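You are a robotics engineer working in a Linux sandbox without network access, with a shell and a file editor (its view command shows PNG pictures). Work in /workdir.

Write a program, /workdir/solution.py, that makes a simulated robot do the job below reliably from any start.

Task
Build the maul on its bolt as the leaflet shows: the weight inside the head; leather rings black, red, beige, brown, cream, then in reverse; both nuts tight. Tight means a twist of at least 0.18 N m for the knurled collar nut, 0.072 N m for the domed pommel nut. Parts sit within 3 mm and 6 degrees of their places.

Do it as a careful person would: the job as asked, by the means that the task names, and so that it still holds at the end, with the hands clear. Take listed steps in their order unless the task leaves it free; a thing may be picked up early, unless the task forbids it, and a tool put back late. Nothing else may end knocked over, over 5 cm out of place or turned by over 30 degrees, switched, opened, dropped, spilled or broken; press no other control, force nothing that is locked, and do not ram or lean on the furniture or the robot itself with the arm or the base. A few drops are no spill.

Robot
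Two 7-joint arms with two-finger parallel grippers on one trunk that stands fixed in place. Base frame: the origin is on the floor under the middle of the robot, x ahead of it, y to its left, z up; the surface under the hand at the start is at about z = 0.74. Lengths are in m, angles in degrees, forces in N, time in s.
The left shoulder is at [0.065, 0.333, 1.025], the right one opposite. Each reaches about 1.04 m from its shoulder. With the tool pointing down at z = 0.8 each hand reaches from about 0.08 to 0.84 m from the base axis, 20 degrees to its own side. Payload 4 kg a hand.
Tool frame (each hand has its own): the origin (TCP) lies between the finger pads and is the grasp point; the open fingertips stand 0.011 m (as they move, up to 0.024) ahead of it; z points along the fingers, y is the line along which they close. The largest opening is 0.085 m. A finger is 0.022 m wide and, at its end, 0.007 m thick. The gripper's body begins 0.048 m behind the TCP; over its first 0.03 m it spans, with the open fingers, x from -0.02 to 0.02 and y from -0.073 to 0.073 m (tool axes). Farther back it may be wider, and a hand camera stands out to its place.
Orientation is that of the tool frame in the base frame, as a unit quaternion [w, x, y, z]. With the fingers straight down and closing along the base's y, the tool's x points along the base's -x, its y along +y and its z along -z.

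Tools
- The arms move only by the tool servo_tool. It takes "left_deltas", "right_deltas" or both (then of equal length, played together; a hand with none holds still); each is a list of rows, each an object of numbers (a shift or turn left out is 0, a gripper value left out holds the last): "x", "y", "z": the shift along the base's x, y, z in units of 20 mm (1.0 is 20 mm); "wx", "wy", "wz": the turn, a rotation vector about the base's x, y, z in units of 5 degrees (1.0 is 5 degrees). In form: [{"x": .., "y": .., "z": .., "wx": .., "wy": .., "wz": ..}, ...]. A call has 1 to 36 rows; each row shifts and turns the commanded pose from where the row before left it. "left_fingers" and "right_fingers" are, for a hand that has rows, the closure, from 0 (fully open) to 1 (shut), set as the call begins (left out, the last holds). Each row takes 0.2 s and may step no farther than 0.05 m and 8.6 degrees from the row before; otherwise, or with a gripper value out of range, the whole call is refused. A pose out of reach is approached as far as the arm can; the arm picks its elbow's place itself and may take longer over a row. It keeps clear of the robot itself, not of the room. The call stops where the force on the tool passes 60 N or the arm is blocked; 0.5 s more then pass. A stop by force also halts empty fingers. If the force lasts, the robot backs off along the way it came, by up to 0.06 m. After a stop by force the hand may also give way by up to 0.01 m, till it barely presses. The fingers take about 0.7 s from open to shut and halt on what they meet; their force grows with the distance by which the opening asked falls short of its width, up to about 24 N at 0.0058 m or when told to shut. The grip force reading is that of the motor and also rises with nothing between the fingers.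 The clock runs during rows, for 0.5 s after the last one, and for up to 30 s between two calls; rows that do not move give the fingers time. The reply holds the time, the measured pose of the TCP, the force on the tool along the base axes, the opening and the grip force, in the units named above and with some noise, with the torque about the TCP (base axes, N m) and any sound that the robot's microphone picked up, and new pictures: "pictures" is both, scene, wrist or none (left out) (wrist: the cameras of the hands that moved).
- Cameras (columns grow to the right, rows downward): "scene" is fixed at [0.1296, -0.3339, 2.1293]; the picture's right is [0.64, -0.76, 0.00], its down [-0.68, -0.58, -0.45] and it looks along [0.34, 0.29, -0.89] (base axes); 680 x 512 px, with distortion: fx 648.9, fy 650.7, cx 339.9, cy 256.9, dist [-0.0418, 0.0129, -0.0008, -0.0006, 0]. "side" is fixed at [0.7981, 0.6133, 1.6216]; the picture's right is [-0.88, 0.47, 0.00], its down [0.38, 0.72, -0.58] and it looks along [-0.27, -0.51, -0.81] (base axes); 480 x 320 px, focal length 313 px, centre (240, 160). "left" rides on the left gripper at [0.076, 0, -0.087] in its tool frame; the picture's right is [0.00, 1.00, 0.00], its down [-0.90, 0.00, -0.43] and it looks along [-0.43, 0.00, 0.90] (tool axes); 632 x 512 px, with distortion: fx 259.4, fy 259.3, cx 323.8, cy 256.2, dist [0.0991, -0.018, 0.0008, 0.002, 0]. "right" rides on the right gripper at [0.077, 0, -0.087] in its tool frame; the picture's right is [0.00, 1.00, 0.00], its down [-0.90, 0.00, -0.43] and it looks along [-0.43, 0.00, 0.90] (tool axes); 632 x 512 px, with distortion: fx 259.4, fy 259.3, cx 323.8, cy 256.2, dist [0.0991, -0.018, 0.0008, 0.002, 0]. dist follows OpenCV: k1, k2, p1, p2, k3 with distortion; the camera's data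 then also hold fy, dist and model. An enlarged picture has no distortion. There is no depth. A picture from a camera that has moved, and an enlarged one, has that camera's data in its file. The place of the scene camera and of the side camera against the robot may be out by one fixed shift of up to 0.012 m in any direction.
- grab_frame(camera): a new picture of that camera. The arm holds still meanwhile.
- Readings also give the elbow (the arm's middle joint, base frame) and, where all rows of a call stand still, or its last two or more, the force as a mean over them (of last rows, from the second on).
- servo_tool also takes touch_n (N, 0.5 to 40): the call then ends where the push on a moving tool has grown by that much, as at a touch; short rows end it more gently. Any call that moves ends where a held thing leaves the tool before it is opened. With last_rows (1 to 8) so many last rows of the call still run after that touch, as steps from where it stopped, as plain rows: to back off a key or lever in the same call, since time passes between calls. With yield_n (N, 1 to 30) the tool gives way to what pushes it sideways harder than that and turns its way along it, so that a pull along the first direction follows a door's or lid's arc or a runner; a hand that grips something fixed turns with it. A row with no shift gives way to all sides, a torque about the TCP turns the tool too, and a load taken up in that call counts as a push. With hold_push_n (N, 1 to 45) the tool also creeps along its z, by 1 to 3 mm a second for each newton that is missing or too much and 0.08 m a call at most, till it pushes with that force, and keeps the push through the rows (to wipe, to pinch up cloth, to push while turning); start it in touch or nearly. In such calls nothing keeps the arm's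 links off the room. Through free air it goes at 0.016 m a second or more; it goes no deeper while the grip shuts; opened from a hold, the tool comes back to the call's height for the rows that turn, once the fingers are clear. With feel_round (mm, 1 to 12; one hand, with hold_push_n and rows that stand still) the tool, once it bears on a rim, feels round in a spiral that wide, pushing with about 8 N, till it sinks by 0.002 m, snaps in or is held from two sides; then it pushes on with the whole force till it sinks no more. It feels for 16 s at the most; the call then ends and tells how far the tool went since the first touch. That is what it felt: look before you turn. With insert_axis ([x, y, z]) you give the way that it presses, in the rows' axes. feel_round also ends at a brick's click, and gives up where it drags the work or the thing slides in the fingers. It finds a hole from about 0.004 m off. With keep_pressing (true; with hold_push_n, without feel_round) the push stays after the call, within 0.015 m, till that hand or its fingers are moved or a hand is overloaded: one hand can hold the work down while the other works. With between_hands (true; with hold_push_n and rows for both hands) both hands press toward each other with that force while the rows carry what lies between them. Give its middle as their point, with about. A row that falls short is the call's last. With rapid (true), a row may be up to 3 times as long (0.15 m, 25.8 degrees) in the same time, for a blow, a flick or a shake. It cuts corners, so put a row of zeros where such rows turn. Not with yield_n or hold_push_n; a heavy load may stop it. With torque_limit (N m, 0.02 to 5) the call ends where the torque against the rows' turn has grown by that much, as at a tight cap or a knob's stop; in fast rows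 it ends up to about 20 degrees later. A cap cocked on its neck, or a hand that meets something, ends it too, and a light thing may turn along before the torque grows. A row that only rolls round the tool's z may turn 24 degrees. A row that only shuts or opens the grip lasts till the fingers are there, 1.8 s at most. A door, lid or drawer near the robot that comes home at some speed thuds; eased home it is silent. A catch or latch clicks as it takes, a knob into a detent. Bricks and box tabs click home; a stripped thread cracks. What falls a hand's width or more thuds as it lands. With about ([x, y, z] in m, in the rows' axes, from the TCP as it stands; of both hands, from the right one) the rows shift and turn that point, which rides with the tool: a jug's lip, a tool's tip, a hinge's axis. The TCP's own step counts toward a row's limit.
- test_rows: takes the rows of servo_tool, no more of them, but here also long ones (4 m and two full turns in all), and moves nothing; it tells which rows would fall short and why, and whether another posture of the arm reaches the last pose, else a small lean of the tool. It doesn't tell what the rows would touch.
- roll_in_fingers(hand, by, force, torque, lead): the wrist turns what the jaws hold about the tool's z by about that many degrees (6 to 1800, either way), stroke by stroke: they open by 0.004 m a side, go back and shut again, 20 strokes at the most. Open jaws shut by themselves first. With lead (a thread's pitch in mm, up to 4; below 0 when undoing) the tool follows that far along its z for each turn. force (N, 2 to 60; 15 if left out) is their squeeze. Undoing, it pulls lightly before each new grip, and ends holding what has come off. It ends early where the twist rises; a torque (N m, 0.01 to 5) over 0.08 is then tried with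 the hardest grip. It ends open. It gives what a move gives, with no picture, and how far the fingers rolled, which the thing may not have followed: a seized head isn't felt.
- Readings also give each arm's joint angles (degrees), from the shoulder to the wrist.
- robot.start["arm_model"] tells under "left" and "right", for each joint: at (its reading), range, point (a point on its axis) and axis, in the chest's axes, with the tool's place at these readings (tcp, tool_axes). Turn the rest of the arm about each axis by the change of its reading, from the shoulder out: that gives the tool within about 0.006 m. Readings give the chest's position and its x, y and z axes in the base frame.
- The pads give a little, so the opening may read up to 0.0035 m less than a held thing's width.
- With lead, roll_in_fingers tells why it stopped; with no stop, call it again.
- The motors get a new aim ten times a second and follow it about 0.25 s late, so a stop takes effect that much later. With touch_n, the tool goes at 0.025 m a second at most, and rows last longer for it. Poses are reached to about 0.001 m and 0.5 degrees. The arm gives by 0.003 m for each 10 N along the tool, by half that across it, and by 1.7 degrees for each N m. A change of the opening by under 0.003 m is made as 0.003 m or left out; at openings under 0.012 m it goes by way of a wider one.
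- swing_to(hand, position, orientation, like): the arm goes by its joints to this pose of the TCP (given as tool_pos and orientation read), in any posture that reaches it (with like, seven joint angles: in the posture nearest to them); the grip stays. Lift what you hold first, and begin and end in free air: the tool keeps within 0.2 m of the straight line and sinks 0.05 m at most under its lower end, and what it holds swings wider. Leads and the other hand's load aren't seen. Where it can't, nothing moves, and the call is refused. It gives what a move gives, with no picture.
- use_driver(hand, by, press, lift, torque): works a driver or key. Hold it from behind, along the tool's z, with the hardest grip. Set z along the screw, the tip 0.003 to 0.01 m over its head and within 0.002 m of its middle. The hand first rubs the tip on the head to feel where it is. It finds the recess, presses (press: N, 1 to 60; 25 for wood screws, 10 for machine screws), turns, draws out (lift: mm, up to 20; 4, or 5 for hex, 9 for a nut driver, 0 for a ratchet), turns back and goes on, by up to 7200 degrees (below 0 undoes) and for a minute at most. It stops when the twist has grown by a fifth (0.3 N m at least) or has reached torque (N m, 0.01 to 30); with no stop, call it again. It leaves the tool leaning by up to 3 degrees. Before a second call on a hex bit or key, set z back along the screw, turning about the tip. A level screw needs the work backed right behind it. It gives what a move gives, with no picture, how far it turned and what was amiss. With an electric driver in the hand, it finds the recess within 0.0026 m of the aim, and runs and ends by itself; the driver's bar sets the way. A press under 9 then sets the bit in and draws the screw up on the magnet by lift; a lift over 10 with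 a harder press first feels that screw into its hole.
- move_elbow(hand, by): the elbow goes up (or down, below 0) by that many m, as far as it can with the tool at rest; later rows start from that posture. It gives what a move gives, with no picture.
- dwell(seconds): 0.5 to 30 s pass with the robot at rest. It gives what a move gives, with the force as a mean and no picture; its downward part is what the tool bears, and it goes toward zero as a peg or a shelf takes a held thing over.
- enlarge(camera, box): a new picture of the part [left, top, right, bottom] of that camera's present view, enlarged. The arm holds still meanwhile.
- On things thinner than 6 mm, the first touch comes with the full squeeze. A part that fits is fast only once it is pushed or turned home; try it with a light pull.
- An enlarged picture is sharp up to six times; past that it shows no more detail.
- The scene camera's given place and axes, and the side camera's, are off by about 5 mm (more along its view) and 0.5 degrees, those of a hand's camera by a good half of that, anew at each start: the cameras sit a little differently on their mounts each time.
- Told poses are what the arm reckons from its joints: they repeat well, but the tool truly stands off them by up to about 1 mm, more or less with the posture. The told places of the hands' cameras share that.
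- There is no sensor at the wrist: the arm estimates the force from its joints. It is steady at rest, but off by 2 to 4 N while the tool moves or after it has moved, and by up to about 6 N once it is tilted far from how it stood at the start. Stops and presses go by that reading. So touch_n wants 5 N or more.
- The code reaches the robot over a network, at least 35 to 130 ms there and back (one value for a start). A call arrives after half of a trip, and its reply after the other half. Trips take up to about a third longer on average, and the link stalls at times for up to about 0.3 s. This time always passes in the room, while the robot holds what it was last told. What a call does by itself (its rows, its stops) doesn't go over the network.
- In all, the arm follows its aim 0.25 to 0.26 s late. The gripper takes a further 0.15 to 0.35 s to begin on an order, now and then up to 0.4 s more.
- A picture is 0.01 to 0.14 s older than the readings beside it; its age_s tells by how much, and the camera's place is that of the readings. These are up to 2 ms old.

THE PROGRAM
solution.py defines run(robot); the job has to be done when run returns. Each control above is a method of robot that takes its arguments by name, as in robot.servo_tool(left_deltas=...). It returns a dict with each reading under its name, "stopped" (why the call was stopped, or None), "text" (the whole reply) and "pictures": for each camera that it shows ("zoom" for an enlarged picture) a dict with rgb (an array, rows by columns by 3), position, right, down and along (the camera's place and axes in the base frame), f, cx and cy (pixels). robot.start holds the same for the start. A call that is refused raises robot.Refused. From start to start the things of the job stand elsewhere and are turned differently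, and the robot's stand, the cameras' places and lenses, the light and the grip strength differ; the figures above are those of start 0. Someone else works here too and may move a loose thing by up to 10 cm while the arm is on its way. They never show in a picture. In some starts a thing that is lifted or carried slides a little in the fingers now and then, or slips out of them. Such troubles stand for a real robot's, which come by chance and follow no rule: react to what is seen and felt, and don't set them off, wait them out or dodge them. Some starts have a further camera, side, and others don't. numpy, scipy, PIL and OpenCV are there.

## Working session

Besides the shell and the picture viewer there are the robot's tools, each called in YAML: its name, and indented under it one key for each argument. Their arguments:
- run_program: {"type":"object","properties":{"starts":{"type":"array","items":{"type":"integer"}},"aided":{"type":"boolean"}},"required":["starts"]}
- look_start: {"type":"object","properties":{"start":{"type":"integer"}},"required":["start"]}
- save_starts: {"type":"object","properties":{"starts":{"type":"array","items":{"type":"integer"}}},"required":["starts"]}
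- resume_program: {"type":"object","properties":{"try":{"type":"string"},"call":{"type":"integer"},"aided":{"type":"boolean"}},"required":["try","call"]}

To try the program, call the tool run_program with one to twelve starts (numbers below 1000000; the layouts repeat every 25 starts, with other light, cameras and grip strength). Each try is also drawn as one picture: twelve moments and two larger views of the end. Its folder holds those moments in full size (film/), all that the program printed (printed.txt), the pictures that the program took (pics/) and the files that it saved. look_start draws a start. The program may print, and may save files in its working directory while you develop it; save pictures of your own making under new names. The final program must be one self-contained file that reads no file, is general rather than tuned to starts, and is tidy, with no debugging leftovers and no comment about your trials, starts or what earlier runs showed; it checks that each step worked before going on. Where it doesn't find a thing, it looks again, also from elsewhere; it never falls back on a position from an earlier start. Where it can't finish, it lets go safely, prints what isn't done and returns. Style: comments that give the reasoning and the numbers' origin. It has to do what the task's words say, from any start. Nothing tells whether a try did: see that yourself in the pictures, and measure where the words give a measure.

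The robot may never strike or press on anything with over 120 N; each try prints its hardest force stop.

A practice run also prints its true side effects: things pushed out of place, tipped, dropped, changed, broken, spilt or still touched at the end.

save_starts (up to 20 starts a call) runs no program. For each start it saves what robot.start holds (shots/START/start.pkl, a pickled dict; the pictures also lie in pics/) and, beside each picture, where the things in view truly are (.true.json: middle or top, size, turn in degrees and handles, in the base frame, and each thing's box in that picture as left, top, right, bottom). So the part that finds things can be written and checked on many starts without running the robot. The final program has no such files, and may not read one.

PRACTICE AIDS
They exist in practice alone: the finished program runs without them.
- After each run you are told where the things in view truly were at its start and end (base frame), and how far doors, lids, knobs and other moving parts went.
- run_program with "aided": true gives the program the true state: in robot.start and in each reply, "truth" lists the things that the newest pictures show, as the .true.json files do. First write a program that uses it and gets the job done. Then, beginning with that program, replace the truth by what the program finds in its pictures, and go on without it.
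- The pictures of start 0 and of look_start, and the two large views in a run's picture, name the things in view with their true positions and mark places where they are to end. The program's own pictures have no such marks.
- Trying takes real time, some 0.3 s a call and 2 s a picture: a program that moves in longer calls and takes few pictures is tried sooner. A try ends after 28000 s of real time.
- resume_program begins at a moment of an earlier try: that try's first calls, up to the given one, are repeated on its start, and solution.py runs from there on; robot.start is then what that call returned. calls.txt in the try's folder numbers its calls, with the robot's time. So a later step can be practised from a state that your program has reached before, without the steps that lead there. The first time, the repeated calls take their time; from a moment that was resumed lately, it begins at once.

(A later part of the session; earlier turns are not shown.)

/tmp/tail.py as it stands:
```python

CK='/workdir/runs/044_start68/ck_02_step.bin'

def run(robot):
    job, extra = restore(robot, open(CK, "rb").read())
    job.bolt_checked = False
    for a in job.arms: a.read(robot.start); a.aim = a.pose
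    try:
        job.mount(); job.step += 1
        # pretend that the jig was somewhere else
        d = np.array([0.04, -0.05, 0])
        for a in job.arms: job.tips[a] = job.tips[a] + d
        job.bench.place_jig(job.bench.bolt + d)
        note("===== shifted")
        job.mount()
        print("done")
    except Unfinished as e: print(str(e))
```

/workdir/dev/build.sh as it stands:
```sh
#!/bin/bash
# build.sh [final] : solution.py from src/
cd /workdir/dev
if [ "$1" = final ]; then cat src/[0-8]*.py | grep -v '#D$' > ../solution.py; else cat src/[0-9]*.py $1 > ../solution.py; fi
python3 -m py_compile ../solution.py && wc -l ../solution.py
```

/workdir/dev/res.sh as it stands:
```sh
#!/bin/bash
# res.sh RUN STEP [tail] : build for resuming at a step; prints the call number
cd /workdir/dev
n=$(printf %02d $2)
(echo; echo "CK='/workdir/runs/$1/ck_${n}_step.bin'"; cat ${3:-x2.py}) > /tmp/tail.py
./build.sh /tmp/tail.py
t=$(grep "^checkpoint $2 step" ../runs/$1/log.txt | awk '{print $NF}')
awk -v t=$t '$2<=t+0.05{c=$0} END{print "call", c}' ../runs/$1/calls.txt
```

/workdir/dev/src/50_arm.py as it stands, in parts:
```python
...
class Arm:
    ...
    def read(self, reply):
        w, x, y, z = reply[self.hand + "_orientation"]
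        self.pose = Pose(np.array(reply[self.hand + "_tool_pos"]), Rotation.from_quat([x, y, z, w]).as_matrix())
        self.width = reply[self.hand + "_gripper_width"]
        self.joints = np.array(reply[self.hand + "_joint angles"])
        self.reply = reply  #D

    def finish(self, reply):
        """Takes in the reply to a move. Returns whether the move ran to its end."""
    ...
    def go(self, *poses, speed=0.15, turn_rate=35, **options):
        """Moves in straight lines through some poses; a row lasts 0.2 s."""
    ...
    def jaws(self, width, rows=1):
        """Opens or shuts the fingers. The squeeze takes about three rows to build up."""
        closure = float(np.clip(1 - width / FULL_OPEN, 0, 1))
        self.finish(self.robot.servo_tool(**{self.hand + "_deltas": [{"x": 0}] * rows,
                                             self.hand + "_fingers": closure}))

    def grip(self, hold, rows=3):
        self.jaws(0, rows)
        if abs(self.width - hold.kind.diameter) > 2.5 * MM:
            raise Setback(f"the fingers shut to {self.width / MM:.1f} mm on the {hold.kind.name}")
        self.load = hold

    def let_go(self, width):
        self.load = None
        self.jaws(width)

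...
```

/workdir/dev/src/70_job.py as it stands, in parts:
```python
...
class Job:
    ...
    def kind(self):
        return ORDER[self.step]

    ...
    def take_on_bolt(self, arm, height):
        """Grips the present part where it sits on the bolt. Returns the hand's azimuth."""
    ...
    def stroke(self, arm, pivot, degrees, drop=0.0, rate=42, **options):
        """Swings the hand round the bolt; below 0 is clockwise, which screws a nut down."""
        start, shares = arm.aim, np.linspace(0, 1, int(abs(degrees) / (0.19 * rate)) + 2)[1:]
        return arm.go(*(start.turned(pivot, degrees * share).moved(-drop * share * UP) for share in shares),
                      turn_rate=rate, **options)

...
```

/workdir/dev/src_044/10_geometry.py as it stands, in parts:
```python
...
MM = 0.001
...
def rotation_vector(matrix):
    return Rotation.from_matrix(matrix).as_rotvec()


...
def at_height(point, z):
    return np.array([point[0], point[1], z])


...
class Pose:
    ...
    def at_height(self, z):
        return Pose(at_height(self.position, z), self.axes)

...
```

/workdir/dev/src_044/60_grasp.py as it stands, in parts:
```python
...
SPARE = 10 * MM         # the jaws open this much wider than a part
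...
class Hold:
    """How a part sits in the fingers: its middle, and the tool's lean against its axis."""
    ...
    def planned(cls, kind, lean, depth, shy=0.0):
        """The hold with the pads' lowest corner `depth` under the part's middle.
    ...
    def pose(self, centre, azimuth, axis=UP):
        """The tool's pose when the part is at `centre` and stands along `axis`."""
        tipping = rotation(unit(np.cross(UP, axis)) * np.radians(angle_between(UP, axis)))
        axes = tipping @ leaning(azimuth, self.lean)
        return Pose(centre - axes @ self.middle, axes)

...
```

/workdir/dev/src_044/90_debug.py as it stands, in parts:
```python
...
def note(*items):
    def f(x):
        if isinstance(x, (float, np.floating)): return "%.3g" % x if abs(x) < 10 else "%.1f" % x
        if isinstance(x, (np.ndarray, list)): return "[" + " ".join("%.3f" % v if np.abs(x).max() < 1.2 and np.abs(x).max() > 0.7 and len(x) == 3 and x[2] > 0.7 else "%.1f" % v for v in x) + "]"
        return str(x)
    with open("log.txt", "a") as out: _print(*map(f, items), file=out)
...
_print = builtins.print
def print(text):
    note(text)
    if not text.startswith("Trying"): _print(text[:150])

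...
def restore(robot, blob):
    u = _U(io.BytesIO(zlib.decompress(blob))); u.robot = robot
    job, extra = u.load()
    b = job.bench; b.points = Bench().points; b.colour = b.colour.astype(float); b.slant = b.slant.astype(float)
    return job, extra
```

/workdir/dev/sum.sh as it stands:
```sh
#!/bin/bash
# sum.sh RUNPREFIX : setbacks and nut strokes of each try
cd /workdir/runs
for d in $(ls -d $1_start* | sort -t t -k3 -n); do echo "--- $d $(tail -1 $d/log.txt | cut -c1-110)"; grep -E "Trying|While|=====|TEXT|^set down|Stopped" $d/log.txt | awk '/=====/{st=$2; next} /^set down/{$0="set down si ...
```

View /workdir/view/m.png

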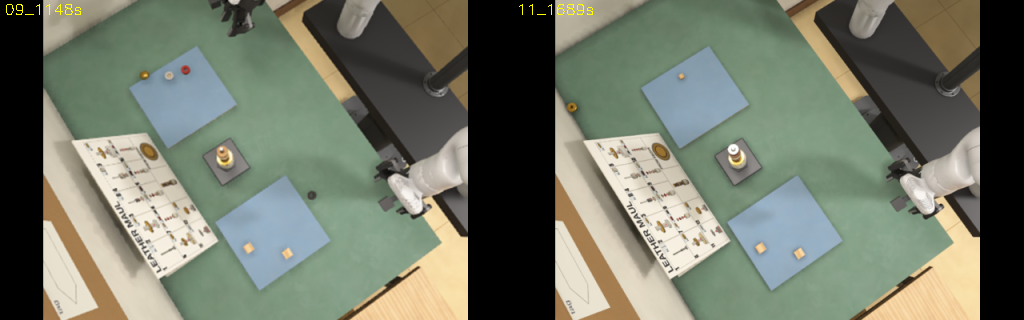

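```bash
cd /workdir; python3 - <<'E'
import glob,re,numpy as np,collections
R=collections.defaultdict(list)
for f in sorted(glob.glob("runs/0[2-4][0-9]_start*/log.txt")):
    L=open(f).read().split("\n"); name=""
    for i,l in enumerate(L):
        if l.startswith("=====") and len(l.split())>3: name=l.split()[3]+" "+l.split()[2][:3]
        if "held thing left" in l and name:
            p=[float(x) for x in re.findall(r"\[([^\]]*)\]",l)[0].split()]
            for m in L[i+1:]:
                if m.startswith("====="): break
                if m.startswith("identify"):
                    g=[float(x) for x in re.findall(r"-?[\d.]+(?:e-?\d+)?",m.split("{")[0].split("colour")[0])]
                    if g[4]>0.5:
                        R[name if "ring" not in name else "ring"].append((p[2],np.hypot(g[0]/1e3-p[0],g[1]/1e3-p[1]))); break
for k,v in R.items(): print(k,len(v)," ".join("%.2f:%d"%(z,d*100) for z,d in sorted(set((round(z,2),round(d,2)) for z,d in v))))
E
```

```text
head nyl 9 0.83:1 0.84:1 0.85:2 0.98:0 0.98:14 1.01:25 1.03:1 1.04:1 1.05:5
nut col 9 0.80:3 0.81:1 0.82:1 0.82:2 0.82:3 0.94:2 1.05:2 1.05:10
weight ste 4 0.82:2 0.83:2 0.84:1
ring 10 0.79:1 0.82:0 0.92:1 0.99:1 0.99:3 1.03:1 1.05:1 1.05:3 1.05:13 1.05:19
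nut pom 4 0.92:1 0.96:30 1.05:1 1.05:2
plate bra 5 0.80:1 0.91:1 1.05:1
```

run_program:
  starts: [72,51,54,56,57,66,73,89,93,92]

```text
start 72: the program ran to its end; ended at 1778 s after 1011 calls; force stops 0; side effects: none; picture: runs/046_start72/film.png
truly, at the start (base frame, m): brass head plate middle [0.625, 0.325, 0.759], turned -90.0 degrees; nylon head middle [0.698, 0.386, 0.771], turned 175.0 degrees; brass head plate middle [0.715, 0.245, 0.759], turned -90.0 degrees; steel weight middle [0.685, 0.184, 0.774], turned 59.0 degrees; black leather ring middle [0.439, -0.245, 0.745], turned 58.0 degrees; red leather ring middle [0.377, 0.131, 0.745], turned -28.0 degrees; beige leather ring middle [0.591, -0.312, 0.753], turned 145.0 degrees; brown leather ring middle [0.623, 0.238, 0.753], turned -120.0 degrees; cream leather ring middle [0.691, -0.376, 0.753], turned -31.0 degrees; cream leather ring middle [0.333, 0.195, 0.745], turned 76.0 degrees; brown leather ring middle [0.38, -0.258, 0.745], turned -87.0 degrees; beige leather ring middle [0.612, -0.189, 0.753], turned 44.0 degrees; red leather ring middle [0.486, -0.186, 0.751], turned -156.0 degrees; black leather ring middle [0.396, 0.348, 0.745], turned -28.0 degrees; butt washer middle [0.625, -0.365, 0.758], turned -90.0 degrees; knurled collar nut middle [0.621, 0.111, 0.751], turned 109.0 degrees
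truly, at the end (base frame, m): brass head plate middle [0.625, -0.02, 0.825], turned -125.0 degrees; nylon head middle [0.626, -0.019, 0.796], turned 112.0 degrees; brass head plate middle [0.625, -0.02, 0.767], turned -73.0 degrees; steel weight middle [0.625, -0.02, 0.796], turned 37.0 degrees; black leather ring middle [0.625, -0.02, 0.934], turned 2.0 degrees; red leather ring middle [0.624, -0.02, 0.855], turned -91.0 degrees; beige leather ring middle [0.625, -0.02, 0.865], turned 167.0 degrees; brown leather ring middle [0.625, -0.02, 0.875], turned -150.0 degrees; cream leather ring middle [0.625, -0.02, 0.885], turned -5.0 degrees; cream leather ring middle [0.625, -0.02, 0.895], turned 136.0 degrees; brown leather ring middle [0.625, -0.02, 0.905], turned -154.0 degrees; beige leather ring middle [0.625, -0.02, 0.915], turned 46.0 degrees; red leather ring middle [0.625, -0.02, 0.924], turned -98.0 degrees; black leather ring middle [0.625, -0.02, 0.845], turned -139.0 degrees; butt washer middle [0.625, -0.02, 0.942], turned -86.0 degrees; knurled collar nut middle [0.625, -0.02, 0.834], turned 121.0 degrees
The maul is built and both nuts are tight.

start 51: the program ran to its end; ended at 1573 s after 919 calls; force stops 0; side effects: none; picture: runs/046_start51/film.png
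truly, at the start (base frame, m): brass head plate middle [0.625, 0.375, 0.759], turned -90.0 degrees; nylon head middle [0.734, 0.385, 0.774], turned -5.0 degrees; brass head plate middle [0.715, 0.295, 0.759], turned -90.0 degrees; steel weight middle [0.726, 0.188, 0.774], turned -1.0 degrees; black leather ring middle [0.484, -0.122, 0.751], turned -131.0 degrees; red leather ring middle [0.457, 0.331, 0.745], turned -33.0 degrees; beige leather ring middle [0.659, -0.129, 0.753], turned -95.0 degrees; brown leather ring middle [0.652, 0.255, 0.753], turned -137.0 degrees; cream leather ring middle [0.646, -0.253, 0.753], turned -41.0 degrees; cream leather ring middle [0.537, 0.403, 0.753], turned -61.0 degrees; brown leather ring middle [0.492, -0.362, 0.751], turned 125.0 degrees; beige leather ring middle [0.619, -0.367, 0.751], turned -148.0 degrees; red leather ring middle [0.333, -0.101, 0.745], turned -67.0 degrees; black leather ring middle [0.375, 0.375, 0.745], turned -39.0 degrees; butt washer middle [0.625, -0.315, 0.758], turned -90.0 degrees; knurled collar nut middle [0.571, 0.171, 0.754], turned -89.0 degrees
truly, at the end (base frame, m): brass head plate middle [0.625, 0.029, 0.767], turned -128.0 degrees; nylon head middle [0.625, 0.029, 0.796], turned -43.0 degrees; brass head plate middle [0.625, 0.03, 0.825], turned -118.0 degrees; steel weight middle [0.625, 0.029, 0.796], turned -6.0 degrees; black leather ring middle [0.625, 0.029, 0.934], turned 105.0 degrees; red leather ring middle [0.625, 0.029, 0.855], turned -135.0 degrees; beige leather ring middle [0.625, 0.029, 0.915], turned -80.0 degrees; brown leather ring middle [0.625, 0.029, 0.875], turned -172.0 degrees; cream leather ring middle [0.625, 0.029, 0.885], turned -29.0 degrees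; cream leather ring middle [0.625, 0.029, 0.895], turned -118.0 degrees; brown leather ring middle [0.625, 0.029, 0.905], turned -132.0 degrees; beige leather ring middle [0.625, 0.029, 0.865], turned -57.0 degrees; red leather ring middle [0.625, 0.029, 0.924], turned -168.0 degrees; black leather ring middle [0.625, 0.029, 0.845], turned -163.0 degrees; butt washer middle [0.625, 0.029, 0.942], turned -82.0 degrees; knurled collar nut middle [0.625, 0.03, 0.834], turned -117.0 degrees
The maul is built and both nuts are tight.

start 54: the program ran to its end; ended at 1535 s after 932 calls; force stops 0; side effects: none; picture: runs/046_start54/film.png
truly, at the start (base frame, m): brass head plate middle [0.725, 0.275, 0.759], turned -90.0 degrees; nylon head middle [0.815, 0.275, 0.774], turned -90.0 degrees; brass head plate middle [0.815, 0.195, 0.759], turned -90.0 degrees; steel weight middle [0.747, 0.136, 0.774], turned -19.0 degrees; black leather ring middle [0.594, -0.208, 0.751], turned 72.0 degrees; red leather ring middle [0.621, 0.312, 0.753], turned -79.0 degrees; beige leather ring middle [0.729, -0.366, 0.753], turned 176.0 degrees; brown leather ring middle [0.689, 0.123, 0.753], turned 37.0 degrees; cream leather ring middle [0.661, -0.444, 0.753], turned -131.0 degrees; cream leather ring middle [0.66, 0.198, 0.753], turned 93.0 degrees; brown leather ring middle [0.656, -0.386, 0.753], turned 87.0 degrees; beige leather ring middle [0.753, -0.205, 0.751], turned -29.0 degrees; red leather ring middle [0.529, -0.26, 0.745], turned -149.0 degrees; black leather ring middle [0.522, 0.124, 0.745], turned 40.0 degrees; butt washer middle [0.725, -0.415, 0.758], turned -90.0 degrees; knurled collar nut middle [0.725, 0.195, 0.754],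 turned -90.0 degrees
truly, at the end (base frame, m): brass head plate middle [0.725, -0.069, 0.767], turned -117.0 degrees; nylon head middle [0.724, -0.069, 0.796], turned -117.0 degrees; brass head plate middle [0.725, -0.069, 0.825], turned -123.0 degrees; steel weight middle [0.725, -0.069, 0.796], turned -38.0 degrees; black leather ring middle [0.725, -0.069, 0.934], turned -28.0 degrees; red leather ring middle [0.725, -0.07, 0.855], turned -119.0 degrees; beige leather ring middle [0.725, -0.069, 0.915], turned 116.0 degrees; brown leather ring middle [0.725, -0.07, 0.875], turned -63.0 degrees; cream leather ring middle [0.725, -0.07, 0.895], turned -75.0 degrees; cream leather ring middle [0.725, -0.07, 0.885], turned 57.0 degrees; brown leather ring middle [0.725, -0.07, 0.905], turned 93.0 degrees; beige leather ring middle [0.725, -0.07, 0.865], turned -88.0 degrees; red leather ring middle [0.725, -0.069, 0.924], turned -103.0 degrees; black leather ring middle [0.725, -0.069, 0.845], turned 25.0 degrees; butt washer middle [0.725, -0.069, 0.942], turned -91.0 degrees; knurled collar nut middle [0.725, -0.07, 0.834], turned -119.0 degrees
The maul is built and both nuts are tight.

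start 56: the program ran to its end; ended at 1688 s after 948 calls; force stops 0; side effects: none; picture: runs/046_start56/film.png
truly, at the start (base frame, m): brass head plate middle [0.625, 0.325, 0.759], turned -90.0 degrees; nylon head middle [0.715, 0.325, 0.774], turned -90.0 degrees; brass head plate middle [0.715, 0.245, 0.759], turned -90.0 degrees; steel weight middle [0.57, 0.155, 0.774], turned 65.0 degrees; black leather ring middle [0.412, -0.362, 0.745], turned 12.0 degrees; red leather ring middle [0.371, 0.161, 0.745], turned 148.0 degrees; beige leather ring middle [0.622, -0.181, 0.753], turned 38.0 degrees; brown leather ring middle [0.668, 0.122, 0.753], turned 146.0 degrees; cream leather ring middle [0.684, -0.321, 0.753], turned 71.0 degrees; cream leather ring middle [0.536, 0.281, 0.753], turned -135.0 degrees; brown leather ring middle [0.519, -0.309, 0.753], turned -102.0 degrees; beige leather ring middle [0.717, -0.384, 0.753], turned -121.0 degrees; red leather ring middle [0.541, -0.374, 0.753], turned -20.0 degrees; black leather ring middle [0.353, 0.272, 0.745], turned 118.0 degrees; butt washer middle [0.629, -0.362, 0.758], turned -89.0 degrees; knurled collar nut middle [0.583, 0.225, 0.754], turned -84.0 degrees
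truly, at the end (base frame, m): brass head plate middle [0.625, -0.02, 0.767], turned -124.0 degrees; nylon head middle [0.625, -0.019, 0.796], turned -125.0 degrees; brass head plate middle [0.625, -0.02, 0.825], turned -118.0 degrees; steel weight middle [0.625, -0.019, 0.796], turned 47.0 degrees; black leather ring middle [0.625, -0.02, 0.934], turned -45.0 degrees; red leather ring middle [0.625, -0.02, 0.855], turned -137.0 degrees; beige leather ring middle [0.625, -0.02, 0.865], turned 61.0 degrees; brown leather ring middle [0.625, -0.02, 0.905], turned 138.0 degrees; cream leather ring middle [0.625, -0.02, 0.885], turned 120.0 degrees; cream leather ring middle [0.625, -0.02, 0.895], turned -171.0 degrees; brown leather ring middle [0.625, -0.02, 0.875], turned -144.0 degrees; beige leather ring middle [0.625, -0.02, 0.915], turned -101.0 degrees; red leather ring middle [0.625, -0.02, 0.924], turned 0.0 degrees; black leather ring middle [0.625, -0.02, 0.845], turned 168.0 degrees; butt washer middle [0.625, -0.02, 0.942], turned -72.0 degrees; knurled collar nut middle [0.625, -0.02, 0.834], turned -119.0 degrees
The maul is built and both nuts are tight.

start 57: the program ran to its end; ended at 1574 s after 921 calls; force stops 0; side effects: none; picture: runs/046_start57/film.png
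truly, at the start (base frame, m): brass head plate middle [0.625, 0.325, 0.759], turned -90.0 degrees; nylon head middle [0.747, 0.345, 0.774], turned 14.0 degrees; brass head plate middle [0.715, 0.245, 0.759], turned -90.0 degrees; steel weight middle [0.733, 0.13, 0.774], turned -136.0 degrees; black leather ring middle [0.433, -0.365, 0.745], turned 124.0 degrees; red leather ring middle [0.339, 0.236, 0.745], turned -162.0 degrees; beige leather ring middle [0.682, -0.22, 0.753], turned 115.0 degrees; brown leather ring middle [0.583, 0.131, 0.753], turned 85.0 degrees; cream leather ring middle [0.574, -0.338, 0.753], turned -131.0 degrees; cream leather ring middle [0.465, 0.118, 0.745], turned -177.0 degrees; brown leather ring middle [0.528, -0.402, 0.753], turned 138.0 degrees; beige leather ring middle [0.652, -0.153, 0.751], turned 16.0 degrees; red leather ring middle [0.481, -0.188, 0.75], turned 143.0 degrees; black leather ring middle [0.518, 0.143, 0.753], turned -37.0 degrees; butt washer middle [0.625, -0.365, 0.758], turned -90.0 degrees; knurled collar nut middle [0.608, 0.216, 0.754], turned -126.0 degrees
truly, at the end (base frame, m): brass head plate middle [0.625, -0.021, 0.825], turned -129.0 degrees; nylon head middle [0.625, -0.021, 0.796], turned -23.0 degrees; brass head plate middle [0.625, -0.02, 0.767], turned -116.0 degrees; steel weight middle [0.625, -0.021, 0.796], turned -153.0 degrees; black leather ring middle [0.625, -0.021, 0.845], turned 93.0 degrees; red leather ring middle [0.625, -0.02, 0.855], turned 78.0 degrees; beige leather ring middle [0.625, -0.021, 0.915], turned 117.0 degrees; brown leather ring middle [0.625, -0.021, 0.875], turned 59.0 degrees; cream leather ring middle [0.625, -0.021, 0.895], turned -68.0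 degrees; cream leather ring middle [0.625, -0.021, 0.885], turned 119.0 degrees; brown leather ring middle [0.625, -0.021, 0.905], turned 100.0 degrees; beige leather ring middle [0.625, -0.02, 0.865], turned -21.0 degrees; red leather ring middle [0.625, -0.021, 0.925], turned 7.0 degrees; black leather ring middle [0.625, -0.021, 0.934], turned -72.0 degrees; butt washer middle [0.625, -0.021, 0.942], turned -78.0 degrees; knurled collar nut middle [0.625, -0.02, 0.834], turned -159.0 degrees
The maul is built and both nuts are tight.

start 66: the program ran to its end; ended at 1578 s after 942 calls; force stops 0; side effects: none; picture: runs/046_start66/film.png
truly, at the start (base frame, m): brass head plate middle [0.633, 0.186, 0.759], turned -91.0 degrees; nylon head middle [0.708, 0.22, 0.774], turned -57.0 degrees; brass head plate middle [0.722, 0.105, 0.759], turned -91.0 degrees; steel weight middle [0.726, -0.01, 0.774], turned 39.0 degrees; black leather ring middle [0.454, -0.388, 0.745], turned -172.0 degrees; red leather ring middle [0.397, 0.149, 0.745], turned 74.0 degrees; beige leather ring middle [0.753, -0.458, 0.753], turned -142.0 degrees; brown leather ring middle [0.632, 0.051, 0.753], turned -23.0 degrees; cream leather ring middle [0.725, -0.398, 0.753], turned -123.0 degrees; cream leather ring middle [0.473, 0.089, 0.745], turned 3.0 degrees; brown leather ring middle [0.517, -0.335, 0.753], turned 146.0 degrees; beige leather ring middle [0.684, -0.456, 0.753], turned 57.0 degrees; red leather ring middle [0.393, -0.469, 0.745], turned -114.0 degrees; black leather ring middle [0.492, 0.021, 0.751], turned -106.0 degrees; butt washer middle [0.626, -0.508, 0.758], turned -92.0 degrees; knurled collar nut middle [0.57, 0.097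, 0.754], turned 91.0 degrees
truly, at the end (base frame, m): brass head plate middle [0.625, -0.171, 0.825], turned -124.0 degrees; nylon head middle [0.624, -0.172, 0.796], turned -93.0 degrees; brass head plate middle [0.625, -0.17, 0.767], turned -132.0 degrees; steel weight middle [0.625, -0.171, 0.796], turned 21.0 degrees; black leather ring middle [0.625, -0.171, 0.845], turned 151.0 degrees; red leather ring middle [0.625, -0.17, 0.924], turned -15.0 degrees; beige leather ring middle [0.625, -0.17, 0.914], turned -128.0 degrees; brown leather ring middle [0.625, -0.17, 0.875], turned -37.0 degrees; cream leather ring middle [0.625, -0.17, 0.885], turned -111.0 degrees; cream leather ring middle [0.625, -0.171, 0.895], turned -82.0 degrees; brown leather ring middle [0.625, -0.17, 0.905], turned -141.0 degrees; beige leather ring middle [0.625, -0.171, 0.865], turned 81.0 degrees; red leather ring middle [0.625, -0.171, 0.855], turned -1.0 degrees; black leather ring middle [0.625, -0.17, 0.934], turned -20.0 degrees; butt washer middle [0.625, -0.17, 0.942], turned -68.0 degrees; knurled collar nut middle [0.625, -0.171, 0.834], turned 55.0 degrees
The maul is built and both nuts are tight.

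start 73: the program ran to its end; ended at 1617 s after 973 calls; force stops 0; side effects: none; picture: runs/046_start73/film.png
truly, at the start (base frame, m): brass head plate middle [0.675, 0.375, 0.759], turned -90.0 degrees; nylon head middle [0.765, 0.375, 0.774], turned -90.0 degrees; brass head plate middle [0.765, 0.295, 0.759], turned -90.0 degrees; steel weight middle [0.802, 0.198, 0.774], turned 53.0 degrees; black leather ring middle [0.551, -0.281, 0.753], turned 13.0 degrees; red leather ring middle [0.499, 0.17, 0.745], turned -68.0 degrees; beige leather ring middle [0.753, -0.181, 0.753], turned -57.0 degrees; brown leather ring middle [0.675, 0.215, 0.753], turned -90.0 degrees; cream leather ring middle [0.691, -0.247, 0.753], turned -117.0 degrees; cream leather ring middle [0.604, 0.181, 0.753], turned 129.0 degrees; brown leather ring middle [0.537, -0.196, 0.751], turned -114.0 degrees; beige leather ring middle [0.617, -0.359, 0.753], turned 91.0 degrees; red leather ring middle [0.484, -0.125, 0.745], turned -159.0 degrees; black leather ring middle [0.533, 0.354, 0.75], turned -113.0 degrees; butt washer middle [0.68, -0.324, 0.758], turned -89.0 degrees; knurled collar nut middle [0.626, 0.277, 0.754], turned -103.0 degrees
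truly, at the end (base frame, m): brass head plate middle [0.675, 0.029, 0.825], turned -128.0 degrees; nylon head middle [0.675, 0.029, 0.796], turned -123.0 degrees; brass head plate middle [0.675, 0.03, 0.767], turned -127.0 degrees; steel weight middle [0.675, 0.029, 0.796], turned 33.0 degrees; black leather ring middle [0.675, 0.03, 0.934], turned 16.0 degrees; red leather ring middle [0.675, 0.03, 0.855], turned -28.0 degrees; beige leather ring middle [0.675, 0.029, 0.915], turned -42.0 degrees; brown leather ring middle [0.675, 0.029, 0.875], turned -132.0 degrees; cream leather ring middle [0.675, 0.029, 0.885], turned -92.0 degrees; cream leather ring middle [0.675, 0.029, 0.895], turned 103.0 degrees; brown leather ring middle [0.675, 0.029, 0.905], turned 108.0 degrees; beige leather ring middle [0.675, 0.03, 0.865], turned 123.0 degrees; red leather ring middle [0.675, 0.029, 0.924], turned -117.0 degrees; black leather ring middle [0.676, 0.03, 0.845], turned -104.0 degrees; butt washer middle [0.675, 0.03, 0.942], turned -83.0 degrees; knurled collar nut middle [0.675, 0.03, 0.834], turned -138.0 degrees
The maul is built and both nuts are tight.

start 89: the program ran to its end; ended at 1630 s after 958 calls; force stops 0; side effects: none; picture: runs/046_start89/film.png
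truly, at the start (base frame, m): brass head plate middle [0.675, 0.175, 0.759], turned -90.0 degrees; nylon head middle [0.765, 0.175, 0.774], turned -90.0 degrees; brass head plate middle [0.765, 0.095, 0.759], turned -90.0 degrees; steel weight middle [0.792, -0.018, 0.774], turned 92.0 degrees; black leather ring middle [0.423, -0.49, 0.745], turned 160.0 degrees; red leather ring middle [0.445, -0.012, 0.745], turned -141.0 degrees; beige leather ring middle [0.744, -0.443, 0.753], turned 165.0 degrees; brown leather ring middle [0.636, 0.003, 0.753], turned -15.0 degrees; cream leather ring middle [0.705, -0.311, 0.753], turned -143.0 degrees; cream leather ring middle [0.56, -0.014, 0.753], turned -143.0 degrees; brown leather ring middle [0.486, -0.316, 0.745], turned -82.0 degrees; beige leather ring middle [0.668, -0.379, 0.753], turned -89.0 degrees; red leather ring middle [0.566, -0.437, 0.753], turned 3.0 degrees; black leather ring middle [0.508, 0.071, 0.745], turned 52.0 degrees; butt washer middle [0.675, -0.515, 0.758], turned -90.0 degrees; knurled collar nut middle [0.706, 0.007, 0.754], turned -31.0 degrees
truly, at the end (base frame, m): brass head plate middle [0.675, -0.171, 0.767], turned -120.0 degrees; nylon head middle [0.675, -0.171, 0.796], turned -123.0 degrees; brass head plate middle [0.675, -0.171, 0.825], turned -123.0 degrees; steel weight middle [0.675, -0.171, 0.796], turned 74.0 degrees; black leather ring middle [0.675, -0.17, 0.934], turned -132.0 degrees; red leather ring middle [0.675, -0.17, 0.855], turned -136.0 degrees; beige leather ring middle [0.675, -0.17, 0.865], turned -178.0 degrees; brown leather ring middle [0.675, -0.17, 0.875], turned -36.0 degrees; cream leather ring middle [0.675, -0.17, 0.885], turned -141.0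 degrees; cream leather ring middle [0.675, -0.171, 0.895], turned -162.0 degrees; brown leather ring middle [0.675, -0.17, 0.905], turned -10.0 degrees; beige leather ring middle [0.675, -0.17, 0.915], turned -87.0 degrees; red leather ring middle [0.675, -0.17, 0.924], turned -36.0 degrees; black leather ring middle [0.674, -0.17, 0.845], turned 38.0 degrees; butt washer middle [0.675, -0.17, 0.942], turned -98.0 degrees; knurled collar nut middle [0.675, -0.17, 0.834], turned -42.0 degrees
The maul is built and both nuts are tight.

start 93: the program ran to its end; ended at 1618 s after 967 calls; force stops 0; side effects: none; picture: runs/046_start93/film.png
truly, at the start (base frame, m): brass head plate middle [0.625, 0.434, 0.759], turned -87.0 degrees; nylon head middle [0.771, 0.44, 0.772], turned 10.0 degrees; brass head plate middle [0.719, 0.358, 0.759], turned -87.0 degrees; steel weight middle [0.627, 0.186, 0.755], turned -177.0 degrees; black leather ring middle [0.485, -0.19, 0.751], turned -62.0 degrees; red leather ring middle [0.441, 0.393, 0.745], turned 16.0 degrees; beige leather ring middle [0.765, -0.28, 0.751], turned -116.0 degrees; brown leather ring middle [0.633, 0.318, 0.753], turned -102.0 degrees; cream leather ring middle [0.732, -0.218, 0.753], turned 159.0 degrees; cream leather ring middle [0.55, 0.48, 0.751], turned -172.0 degrees; brown leather ring middle [0.375, -0.068, 0.745], turned 94.0 degrees; beige leather ring middle [0.614, -0.055, 0.751], turned 101.0 degrees; red leather ring middle [0.516, -0.132, 0.753], turned -68.0 degrees; black leather ring middle [0.441, 0.211, 0.745], turned -41.0 degrees; butt washer middle [0.625, -0.265, 0.758], turned -90.0 degrees; knurled collar nut middle [0.703, 0.241, 0.754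], turned -127.0 degrees
truly, at the end (base frame, m): brass head plate middle [0.625, 0.08, 0.767], turned -127.0 degrees; nylon head middle [0.625, 0.081, 0.796], turned -20.0 degrees; brass head plate middle [0.625, 0.081, 0.825], turned -119.0 degrees; steel weight middle [0.625, 0.081, 0.796], turned 72.0 degrees; black leather ring middle [0.625, 0.08, 0.934], turned -16.0 degrees; red leather ring middle [0.625, 0.081, 0.855], turned -81.0 degrees; beige leather ring middle [0.625, 0.08, 0.915], turned -99.0 degrees; brown leather ring middle [0.624, 0.08, 0.905], turned -159.0 degrees; cream leather ring middle [0.624, 0.08, 0.885], turned -172.0 degrees; cream leather ring middle [0.624, 0.08, 0.895], turned 88.0 degrees; brown leather ring middle [0.625, 0.08, 0.875], turned 19.0 degrees; beige leather ring middle [0.625, 0.08, 0.865], turned 36.0 degrees; red leather ring middle [0.625, 0.08, 0.925], turned -14.0 degrees; black leather ring middle [0.625, 0.08, 0.845], turned -113.0 degrees; butt washer middle [0.625, 0.08, 0.942], turned -73.0 degrees; knurled collar nut middle [0.625, 0.08, 0.834], turned -134.0 degrees
The maul is built and both nuts are tight.

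start 92: the program ran to its end; ended at 1726 s after 1024 calls; force stops 0; side effects: none; picture: runs/046_start92/film.png
truly, at the start (base frame, m): brass head plate middle [0.625, 0.325, 0.759], turned -90.0 degrees; nylon head middle [0.773, 0.351, 0.771], turned -69.0 degrees; brass head plate middle [0.715, 0.245, 0.759], turned -90.0 degrees; steel weight middle [0.56, 0.348, 0.774], turned 141.0 degrees; black leather ring middle [0.485, -0.215, 0.751], turned -134.0 degrees; red leather ring middle [0.542, 0.245, 0.753], turned 99.0 degrees; beige leather ring middle [0.743, -0.23, 0.753], turned -83.0 degrees; brown leather ring middle [0.619, 0.146, 0.753], turned -10.0 degrees; cream leather ring middle [0.617, -0.268, 0.753], turned 61.0 degrees; cream leather ring middle [0.356, 0.309, 0.745], turned 51.0 degrees; brown leather ring middle [0.515, -0.382, 0.753], turned 116.0 degrees; beige leather ring middle [0.571, -0.366, 0.753], turned -2.0 degrees; red leather ring middle [0.457, -0.165, 0.745], turned -13.0 degrees; black leather ring middle [0.505, 0.126, 0.753], turned -162.0 degrees; butt washer middle [0.625, -0.365, 0.758], turned -90.0 degrees; knurled collar nut middle [0.643, 0.225, 0.754], turned -67.0 degrees
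truly, at the end (base frame, m): brass head plate middle [0.625, -0.02, 0.767], turned 158.0 degrees; nylon head middle [0.625, -0.021, 0.796], turned -102.0 degrees; brass head plate middle [0.625, -0.021, 0.825], turned -118.0 degrees; steel weight middle [0.625, -0.021, 0.796], turned 61.0 degrees; black leather ring middle [0.625, -0.02, 0.934], turned -167.0 degrees; red leather ring middle [0.625, -0.02, 0.855], turned 0.0 degrees; beige leather ring middle [0.625, -0.02, 0.865], turned -77.0 degrees; brown leather ring middle [0.625, -0.02, 0.905], turned -32.0 degrees; cream leather ring middle [0.625, -0.02, 0.895], turned 73.0 degrees; cream leather ring middle [0.625, -0.02, 0.885], turned -67.0 degrees; brown leather ring middle [0.625, -0.02, 0.875], turned -152.0 degrees; beige leather ring middle [0.625, -0.02, 0.915], turned 24.0 degrees; red leather ring middle [0.625, -0.02, 0.924], turned 40.0 degrees; black leather ring middle [0.625, -0.021, 0.845], turned -126.0 degrees; butt washer middle [0.625, -0.021, 0.942], turned -70.0 degrees; knurled collar nut middle [0.625, -0.02, 0.834], turned -73.0 degrees
The maul is built and both nuts are tight.
```

```bash
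cd /workdir; dev/sum.sh 046 | grep -v "set down side False" | grep -v "TEXT heard: thud" | cut -c1-210; for d in runs/046_start*; do echo -n "$(awk '/===== 16 /{p=1} p' $d/log.txt | grep 'on bolt' | tail -1 | tr -d '[]' | awk '{printf "%.1f/%s ", $5,$6}')"; done; echo; cat runs/046_start*/log.txt | grep TEXT | sort | uniq -c
```

```text
--- 046_start51 The maul is built and both nuts are tight.
| 2156/25 2167/10 2176/8 2177/1 2179/1 2188/9 2194/5 2197/3 | | 1981/29 2037/26 2066/29 2092/26 2108/15 2111/3 2150/9 2152/2 2167/15 
--- 046_start54 The maul is built and both nuts are tight.
   1x 2: the nylon head is no longer where it was.
   1x 8: the brown ring slipped out of the fingers.
| 2044/21 2069/24 2150/21 2158/7 2171/13 2173/1 2175/2 2212/6 | | 2136/4 2178/11 2179/1 2214/5 2218/3 
--- 046_start56 The maul is built and both nuts are tight.
   1x 6: the red ring is no longer where it was.
| 2160/2 2174/13 2175/1 2177/1 2180/3 2211/1 | | 1970/21 1990/19 2016/26 2039/22 2086/17 2101/14 2108/7 2115/6 2125/10 2129/3 2131/2 2135/3 
--- 046_start57 The maul is built and both nuts are tight.
| 2143/9 2179/5 2181/2 2187/5 2197/10 | | 2057/14 2122/5 2129/6 2139/9 2140/0 2142/2 2155/12 
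--- 046_start66 The maul is built and both nuts are tight.
| 2130/28 2152/22 2161/8 2168/7 2178/9 2179/1 2181/2 2183/1 2193/9 | | 2115/14 2116/1 2119/2 2128/8 2128/0 2134/5 2135/0 2136/0 
--- 046_start72 The maul is built and both nuts are tight.
   1x 16: the pommel nut slipped out of the fingers.
| 2074/5 2165/0 2171/6 2171/0 2176/4 2177/0 2189/12 2190/1 | | 2109/6 2112/2 2114/2 2117/2 2120/3 2124/3 2127/2 2129/1 
--- 046_start73 The maul is built and both nuts are tight.
   1x 0: the brass plate slipped out of the fingers.
| 2102/17 2165/3 2167/2 2169/2 2172/2 2175/2 2177/2 2180/2 | | 1959/6 2046/27 2075/28 2079/4 2096/16 2108/12 2135/26 2136/0 2140/3 2144/4 
--- 046_start89 The maul is built and both nuts are tight.
   1x 7: the fingers shut to 0.0 mm on the beige ring.
| 2161/16 2224/3 2291/7 2294/3 2305/10 2305/0 | | 1974/25 2124/1 2130/5 2133/2 2144/11 2149/5 2163/14 
--- 046_start92 The maul is built and both nuts are tight.
   2x 4: the collar nut slipped out of the fingers.
   1x 5: the black ring slipped out of the fingers.
| 2167/4 2169/1 2176/7 2178/2 2180/1 2188/8 2201/13 | | 1952/1 2035/22 2089/23 2102/13 2118/16 2121/2 2122/1 2125/2 2127/1 2129/2 2132/3 
--- 046_start93 The maul is built and both nuts are tight.
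| 2133/7 2152/19 2164/12 2176/11 2180/4 2194/14 2203/8 2207/3 | | 1930/8 1975/15 2045/10 2121/15 2125/4 2127/2 2132/4 2136/4 2138/1 2144/6 
-0.1/0.725 0.7/0.714 1.2/0.747 0.3/0.698 0.7/0.74 -0.1/0.699 -0.1/0.723 1.8/0.745 1.6/0.711 0.2/0.744 
      2 TEXT heard: thud
```

```bash
cd /workdir/dev; cat > x9.py <<'E'

def run(robot):
    job, extra = restore(robot, open(CK, "rb").read())
    for a in job.arms: a.read(robot.start); a.aim = a.pose
    job.step -= 1
    arm = job.threading
    job.thread_left = 0
    az = job.take_on_bolt(arm, job.seat)
    _print("grip force", arm.reply[arm.hand + "_grasp_force"])
    hold = arm.load
    arm.let_go(job.kind.diameter + SPARE)
    centre = at_height(job.tips[arm], job.seat)
    def series(way, grip):
        arm.go(hold.pose(centre, az - way * 16)); arm.go(hold.pose(centre, az - way * 10))
        if grip: arm.grip(hold)
        out = []
        for k in range(10):
            job.stroke(arm, centre, way * 2, rate=10)
            F, M = np.array(arm.reply[arm.hand + "_wrist_force"]), np.array(arm.reply[arm.hand + "_moment"])
            out.append(M[2] + np.cross(arm.pose.position - centre, F)[2])
        arm.let_go(job.kind.diameter + SPARE)
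        return np.array(out)
    for way in (-1, 1):
        a, b, c = series(way, False), series(way, False), series(way, True)
        _print("way", way, "air-air", np.round(a - b, 2), "held-air", np.round(c - (a + b) / 2, 2))
E
./res.sh 046_start89 5 x9.py
```

```text
1811 ../solution.py
call 395 681.4 s servo_tool
```

resume_program:
  try: "046_start89"
  call: 395

```text
start 89: the program ran to its end; ended at 781 s after 87 calls; force stops 0; side effects: none; picture: runs/047_start89/film.png
truly, at the start (base frame, m): brass head plate middle [0.675, 0.175, 0.759], turned -90.0 degrees; nylon head middle [0.765, 0.175, 0.774], turned -90.0 degrees; brass head plate middle [0.765, 0.095, 0.759], turned -90.0 degrees; steel weight middle [0.792, -0.018, 0.774], turned 92.0 degrees; black leather ring middle [0.423, -0.49, 0.745], turned 160.0 degrees; red leather ring middle [0.445, -0.012, 0.745], turned -141.0 degrees; beige leather ring middle [0.744, -0.443, 0.753], turned 165.0 degrees; brown leather ring middle [0.636, 0.003, 0.753], turned -15.0 degrees; cream leather ring middle [0.705, -0.311, 0.753], turned -143.0 degrees; cream leather ring middle [0.56, -0.014, 0.753], turned -143.0 degrees; brown leather ring middle [0.486, -0.316, 0.745], turned -82.0 degrees; beige leather ring middle [0.668, -0.379, 0.753], turned -89.0 degrees; red leather ring middle [0.566, -0.437, 0.753], turned 3.0 degrees; black leather ring middle [0.508, 0.071, 0.745], turned 52.0 degrees; butt washer middle [0.675, -0.515, 0.758], turned -90.0 degrees; knurled collar nut middle [0.706, 0.007, 0.754], turned -31.0 degrees
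truly, at the end (base frame, m): brass head plate middle [0.675, -0.171, 0.767], turned -116.0 degrees; nylon head middle [0.675, -0.171, 0.796], turned -118.0 degrees; brass head plate middle [0.675, -0.171, 0.825], turned -117.0 degrees; steel weight middle [0.675, -0.171, 0.796], turned 78.0 degrees; black leather ring middle [0.423, -0.49, 0.745], turned 160.0 degrees; red leather ring middle [0.445, -0.012, 0.745], turned -141.0 degrees; beige leather ring middle [0.744, -0.443, 0.753], turned 165.0 degrees; brown leather ring middle [0.636, 0.003, 0.753], turned -15.0 degrees; cream leather ring middle [0.705, -0.311, 0.753], turned -143.0 degrees; cream leather ring middle [0.56, -0.014, 0.753], turned -143.0 degrees; brown leather ring middle [0.486, -0.316, 0.745], turned -82.0 degrees; beige leather ring middle [0.668, -0.379, 0.753], turned -89.0 degrees; red leather ring middle [0.566, -0.437, 0.753], turned 3.0 degrees; black leather ring middle [0.508, 0.071, 0.745], turned 52.0 degrees; butt washer middle [0.675, -0.515, 0.758], turned -90.0 degrees; knurled collar nut middle [0.675, -0.17, 0.834], turned -36.0 degrees
grip force 21.1
way -1 air-air [0.25 0.12 0.03 0.08 0.22 0.29 0.01 0.14 0.28 0.1 ] held-air [ 0.16  0.17  0.29  0.03  0.15  0.09  0.01 -0.08  0.02  0.21]
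way 1 air-air [ 0.07  0.1  -0.07 -0.24 -0.23 -0.25 -0.06 -0.03  0.03  0.08] held-air [ 0.1  -0.15 -0.32 -0.52 -0.28 -0.41 -0.36 -0.14 -0.27 -0.33]
```

```bash
cd /workdir/dev; python3 - <<'E'
s=open('x9.py').read()
i=s.index("    def series")
s=s[:i]+'''    def series(way, grip):
        arm.go(hold.pose(centre, az - way * 18)); arm.go(hold.pose(centre, az - way * 12))
        if grip: arm.grip(hold)
        else: arm.jaws(job.kind.diameter + SPARE, 3)
        out = []
        for k in range(12):
            job.stroke(arm, centre, way * 2, rate=10)
            F, M = np.array(arm.reply[arm.hand + "_wrist_force"]), np.array(arm.reply[arm.hand + "_moment"])
            lag = np.degrees(rotation_vector(arm.pose.axes @ arm.aim.axes.T))[2]
            out.append((M[2] + np.cross(arm.pose.position - centre, F)[2], M[2], lag / 1.7))
        arm.let_go(job.kind.diameter + SPARE)
        return np.array(out)[4:].mean(axis=0)
    for way in (-1, 1):
        series(way, False)
        r = np.array([series(way, g) for g in (False, True) * 4])
        for j, name in enumerate(("about bolt", "about tcp", "give")):
            _print("way", way, name, "air", np.round(r[::2, j], 2), "held", np.round(r[1::2, j], 2), "diff %.2f" % (r[1::2, j].mean() - r[::2, j].mean()))
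'''
open('x9.py','w').write(s)
E
./res.sh 046_start89 5 x9.py
```

```text
1815 ../solution.py
call 395 681.4 s servo_tool
```

resume_program:
  try: "046_start89"
  call: 395

```text
start 89: the program ran to its end; ended at 1014 s after 295 calls; force stops 0; side effects: none; picture: runs/048_start89/film.png
truly, at the start (base frame, m): brass head plate middle [0.675, 0.175, 0.759], turned -90.0 degrees; nylon head middle [0.765, 0.175, 0.774], turned -90.0 degrees; brass head plate middle [0.765, 0.095, 0.759], turned -90.0 degrees; steel weight middle [0.792, -0.018, 0.774], turned 92.0 degrees; black leather ring middle [0.423, -0.49, 0.745], turned 160.0 degrees; red leather ring middle [0.445, -0.012, 0.745], turned -141.0 degrees; beige leather ring middle [0.744, -0.443, 0.753], turned 165.0 degrees; brown leather ring middle [0.636, 0.003, 0.753], turned -15.0 degrees; cream leather ring middle [0.705, -0.311, 0.753], turned -143.0 degrees; cream leather ring middle [0.56, -0.014, 0.753], turned -143.0 degrees; brown leather ring middle [0.486, -0.316, 0.745], turned -82.0 degrees; beige leather ring middle [0.668, -0.379, 0.753], turned -89.0 degrees; red leather ring middle [0.566, -0.437, 0.753], turned 3.0 degrees; black leather ring middle [0.508, 0.071, 0.745], turned 52.0 degrees; butt washer middle [0.675, -0.515, 0.758], turned -90.0 degrees; knurled collar nut middle [0.706, 0.007, 0.754], turned -31.0 degrees
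truly, at the end (base frame, m): brass head plate middle [0.675, -0.171, 0.767], turned -115.0 degrees; nylon head middle [0.675, -0.171, 0.796], turned -116.0 degrees; brass head plate middle [0.675, -0.171, 0.825], turned -114.0 degrees; black leather ring middle [0.423, -0.49, 0.745], turned 160.0 degrees; red leather ring middle [0.445, -0.012, 0.745], turned -141.0 degrees; beige leather ring middle [0.744, -0.443, 0.753], turned 165.0 degrees; brown leather ring middle [0.636, 0.003, 0.753], turned -15.0 degrees; cream leather ring middle [0.705, -0.311, 0.753], turned -143.0 degrees; cream leather ring middle [0.56, -0.014, 0.753], turned -143.0 degrees; brown leather ring middle [0.486, -0.316, 0.745], turned -82.0 degrees; beige leather ring middle [0.668, -0.379, 0.753], turned -89.0 degrees; red leather ring middle [0.566, -0.437, 0.753], turned 3.0 degrees; black leather ring middle [0.508, 0.071, 0.745], turned 52.0 degrees; butt washer middle [0.675, -0.515, 0.758], turned -90.0 degrees; knurled collar nut middle [0.675, -0.17, 0.834], turned -25.0 degrees; domed pommel nut middle [0.742, -0.566, 0.755], turned 152.0 degrees
grip force 21.0
way -1 about bolt air [0.2  0.18 0.14 0.11] held [0.43 0.28 0.21 0.32] diff 0.15
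way -1 about tcp air [0.19 0.18 0.14 0.11] held [0.44 0.29 0.23 0.33] diff 0.17
way -1 give air [0.02 0.04 0.08 0.09] held [0.21 0.23 0.27 0.29] diff 0.19
way 1 about bolt air [0.21 0.17 0.09 0.11] held [-0.14 -0.05 -0.1  -0.11] diff -0.24
way 1 about tcp air [0.21 0.17 0.09 0.11] held [-0.12 -0.04 -0.07 -0.08] diff -0.22
way 1 give air [-0.09 -0.07 -0.08 -0.06] held [-0.16 -0.23 -0.21 -0.2 ] diff -0.13
```

```bash
cd /workdir/dev; python3 - <<'E'
s=open('x9.py').read()
i=s.index("    def series")
s=s[:i]+'''    def moment(r):
        F, M = np.array(r[arm.hand + "_wrist_force"]), np.array(r[arm.hand + "_moment"])
        return np.append(M[2] + np.cross(arm.pose.position - centre, F)[2], F)
    def still(n):
        arm.finish(robot.servo_tool(**{arm.hand + "_deltas": [{"x": 0}] * n})); return moment(arm.reply)
    def trial(h, a0, deg, rate):
        arm.go(h.pose(centre, a0 + 5), speed=0.03); arm.go(h.pose(centre, a0))
        arm.grip(h, 4); w = arm.width
        job.stroke(arm, centre, -deg, rate=rate)
        m = [moment(arm.reply), still(3), still(15)]
        arm.let_go(job.kind.diameter + SPARE)
        z = still(4)
        note("trial", h.lean, a0 - az, deg, rate, "w", w * 1000, "M", *("%.2f" % (x - z)[0] for x in m), "F", (m[1] - z)[1:])
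    _print("lean", hold.lean)
    for h in (hold, Hold.planned(job.kind, 48, 4 * MM), Hold.planned(job.kind, 57, 4 * MM)):
        for a0, deg, rate in ((20, 12, 10), (8, 16, 20), (20, 24, 40), (14, 20, 10)):
            trial(h, az + a0, deg, rate)
'''
open('x9.py','w').write(s)
E
./res.sh 046_start89 5 x9.py
```

```text
1815 ../solution.py
call 395 681.4 s servo_tool
```

resume_program:
  try: "046_start89"
  call: 395

```text
start 89: the program ran to its end; ended at 860 s after 103 calls; force stops 0; side effects: none; picture: runs/049_start89/film.png
truly, at the start (base frame, m): brass head plate middle [0.675, 0.175, 0.759], turned -90.0 degrees; nylon head middle [0.765, 0.175, 0.774], turned -90.0 degrees; brass head plate middle [0.765, 0.095, 0.759], turned -90.0 degrees; steel weight middle [0.792, -0.018, 0.774], turned 92.0 degrees; black leather ring middle [0.423, -0.49, 0.745], turned 160.0 degrees; red leather ring middle [0.445, -0.012, 0.745], turned -141.0 degrees; beige leather ring middle [0.744, -0.443, 0.753], turned 165.0 degrees; brown leather ring middle [0.636, 0.003, 0.753], turned -15.0 degrees; cream leather ring middle [0.705, -0.311, 0.753], turned -143.0 degrees; cream leather ring middle [0.56, -0.014, 0.753], turned -143.0 degrees; brown leather ring middle [0.486, -0.316, 0.745], turned -82.0 degrees; beige leather ring middle [0.668, -0.379, 0.753], turned -89.0 degrees; red leather ring middle [0.566, -0.437, 0.753], turned 3.0 degrees; black leather ring middle [0.508, 0.071, 0.745], turned 52.0 degrees; butt washer middle [0.675, -0.515, 0.758], turned -90.0 degrees; knurled collar nut middle [0.706, 0.007, 0.754], turned -31.0 degrees
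truly, at the end (base frame, m): brass head plate middle [0.675, -0.171, 0.767], turned -121.0 degrees; nylon head middle [0.675, -0.171, 0.796], turned -124.0 degrees; brass head plate middle [0.675, -0.171, 0.825], turned -124.0 degrees; black leather ring middle [0.423, -0.49, 0.745], turned 160.0 degrees; red leather ring middle [0.445, -0.012, 0.745], turned -141.0 degrees; beige leather ring middle [0.744, -0.443, 0.753], turned 165.0 degrees; brown leather ring middle [0.636, 0.003, 0.753], turned -15.0 degrees; cream leather ring middle [0.705, -0.311, 0.753], turned -143.0 degrees; cream leather ring middle [0.56, -0.014, 0.753], turned -143.0 degrees; brown leather ring middle [0.486, -0.316, 0.745], turned -82.0 degrees; beige leather ring middle [0.668, -0.379, 0.753], turned -89.0 degrees; red leather ring middle [0.566, -0.437, 0.753], turned 3.0 degrees; black leather ring middle [0.508, 0.071, 0.745], turned 52.0 degrees; butt washer middle [0.675, -0.515, 0.758], turned -90.0 degrees; knurled collar nut middle [0.675, -0.17, 0.834], turned -43.0 degrees; domed pommel nut middle [0.742, -0.566, 0.755], turned 152.0 degrees
grip force 20.6
lean 42
```

```bash
cd /workdir; grep -E "trial|STOP" runs/049_start89/log.txt | cut -c1-120
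```

```text
trial 42 20.0 12 10 w 32.0 M 0.23 0.21 0.18 F [-0.3 2.3 -0.7]
trial 42 8 16 20 w 31.6 M 0.04 0.00 -0.02 F [1.5 1.1 -0.4]
trial 42 20.0 24 40 w 32.0 M 0.22 0.20 0.19 F [0.7 1.7 0.0]
trial 42 14.0 20 10 w 32.0 M 0.15 0.17 0.14 F [0.5 1.9 1.4]
trial 48 20.0 12 10 w 32.0 M 0.10 0.09 0.07 F [1.1 3.5 2.7]
trial 48 8 16 20 w 31.6 M 0.32 0.36 0.33 F [0.3 1.1 2.8]
trial 48 20.0 24 40 w 32.0 M 0.41 0.36 0.35 F [-1.0 1.4 0.5]
trial 48 14.0 20 10 w 32.0 M 0.49 0.47 0.45 F [0.7 0.0 3.2]
trial 57 20.0 12 10 w 31.6 M 0.04 0.06 0.02 F [-0.2 3.0 -0.2]
trial 57 8 16 20 w 31.6 M 0.15 0.15 0.11 F [-0.3 2.7 1.3]
trial 57 20.0 24 40 w 32.0 M 0.33 0.28 0.21 F [-2.1 2.3 1.0]
trial 57 14.0 20 10 w 32.0 M 0.03 0.03 0.04 F [1.4 3.4 0.6]
```

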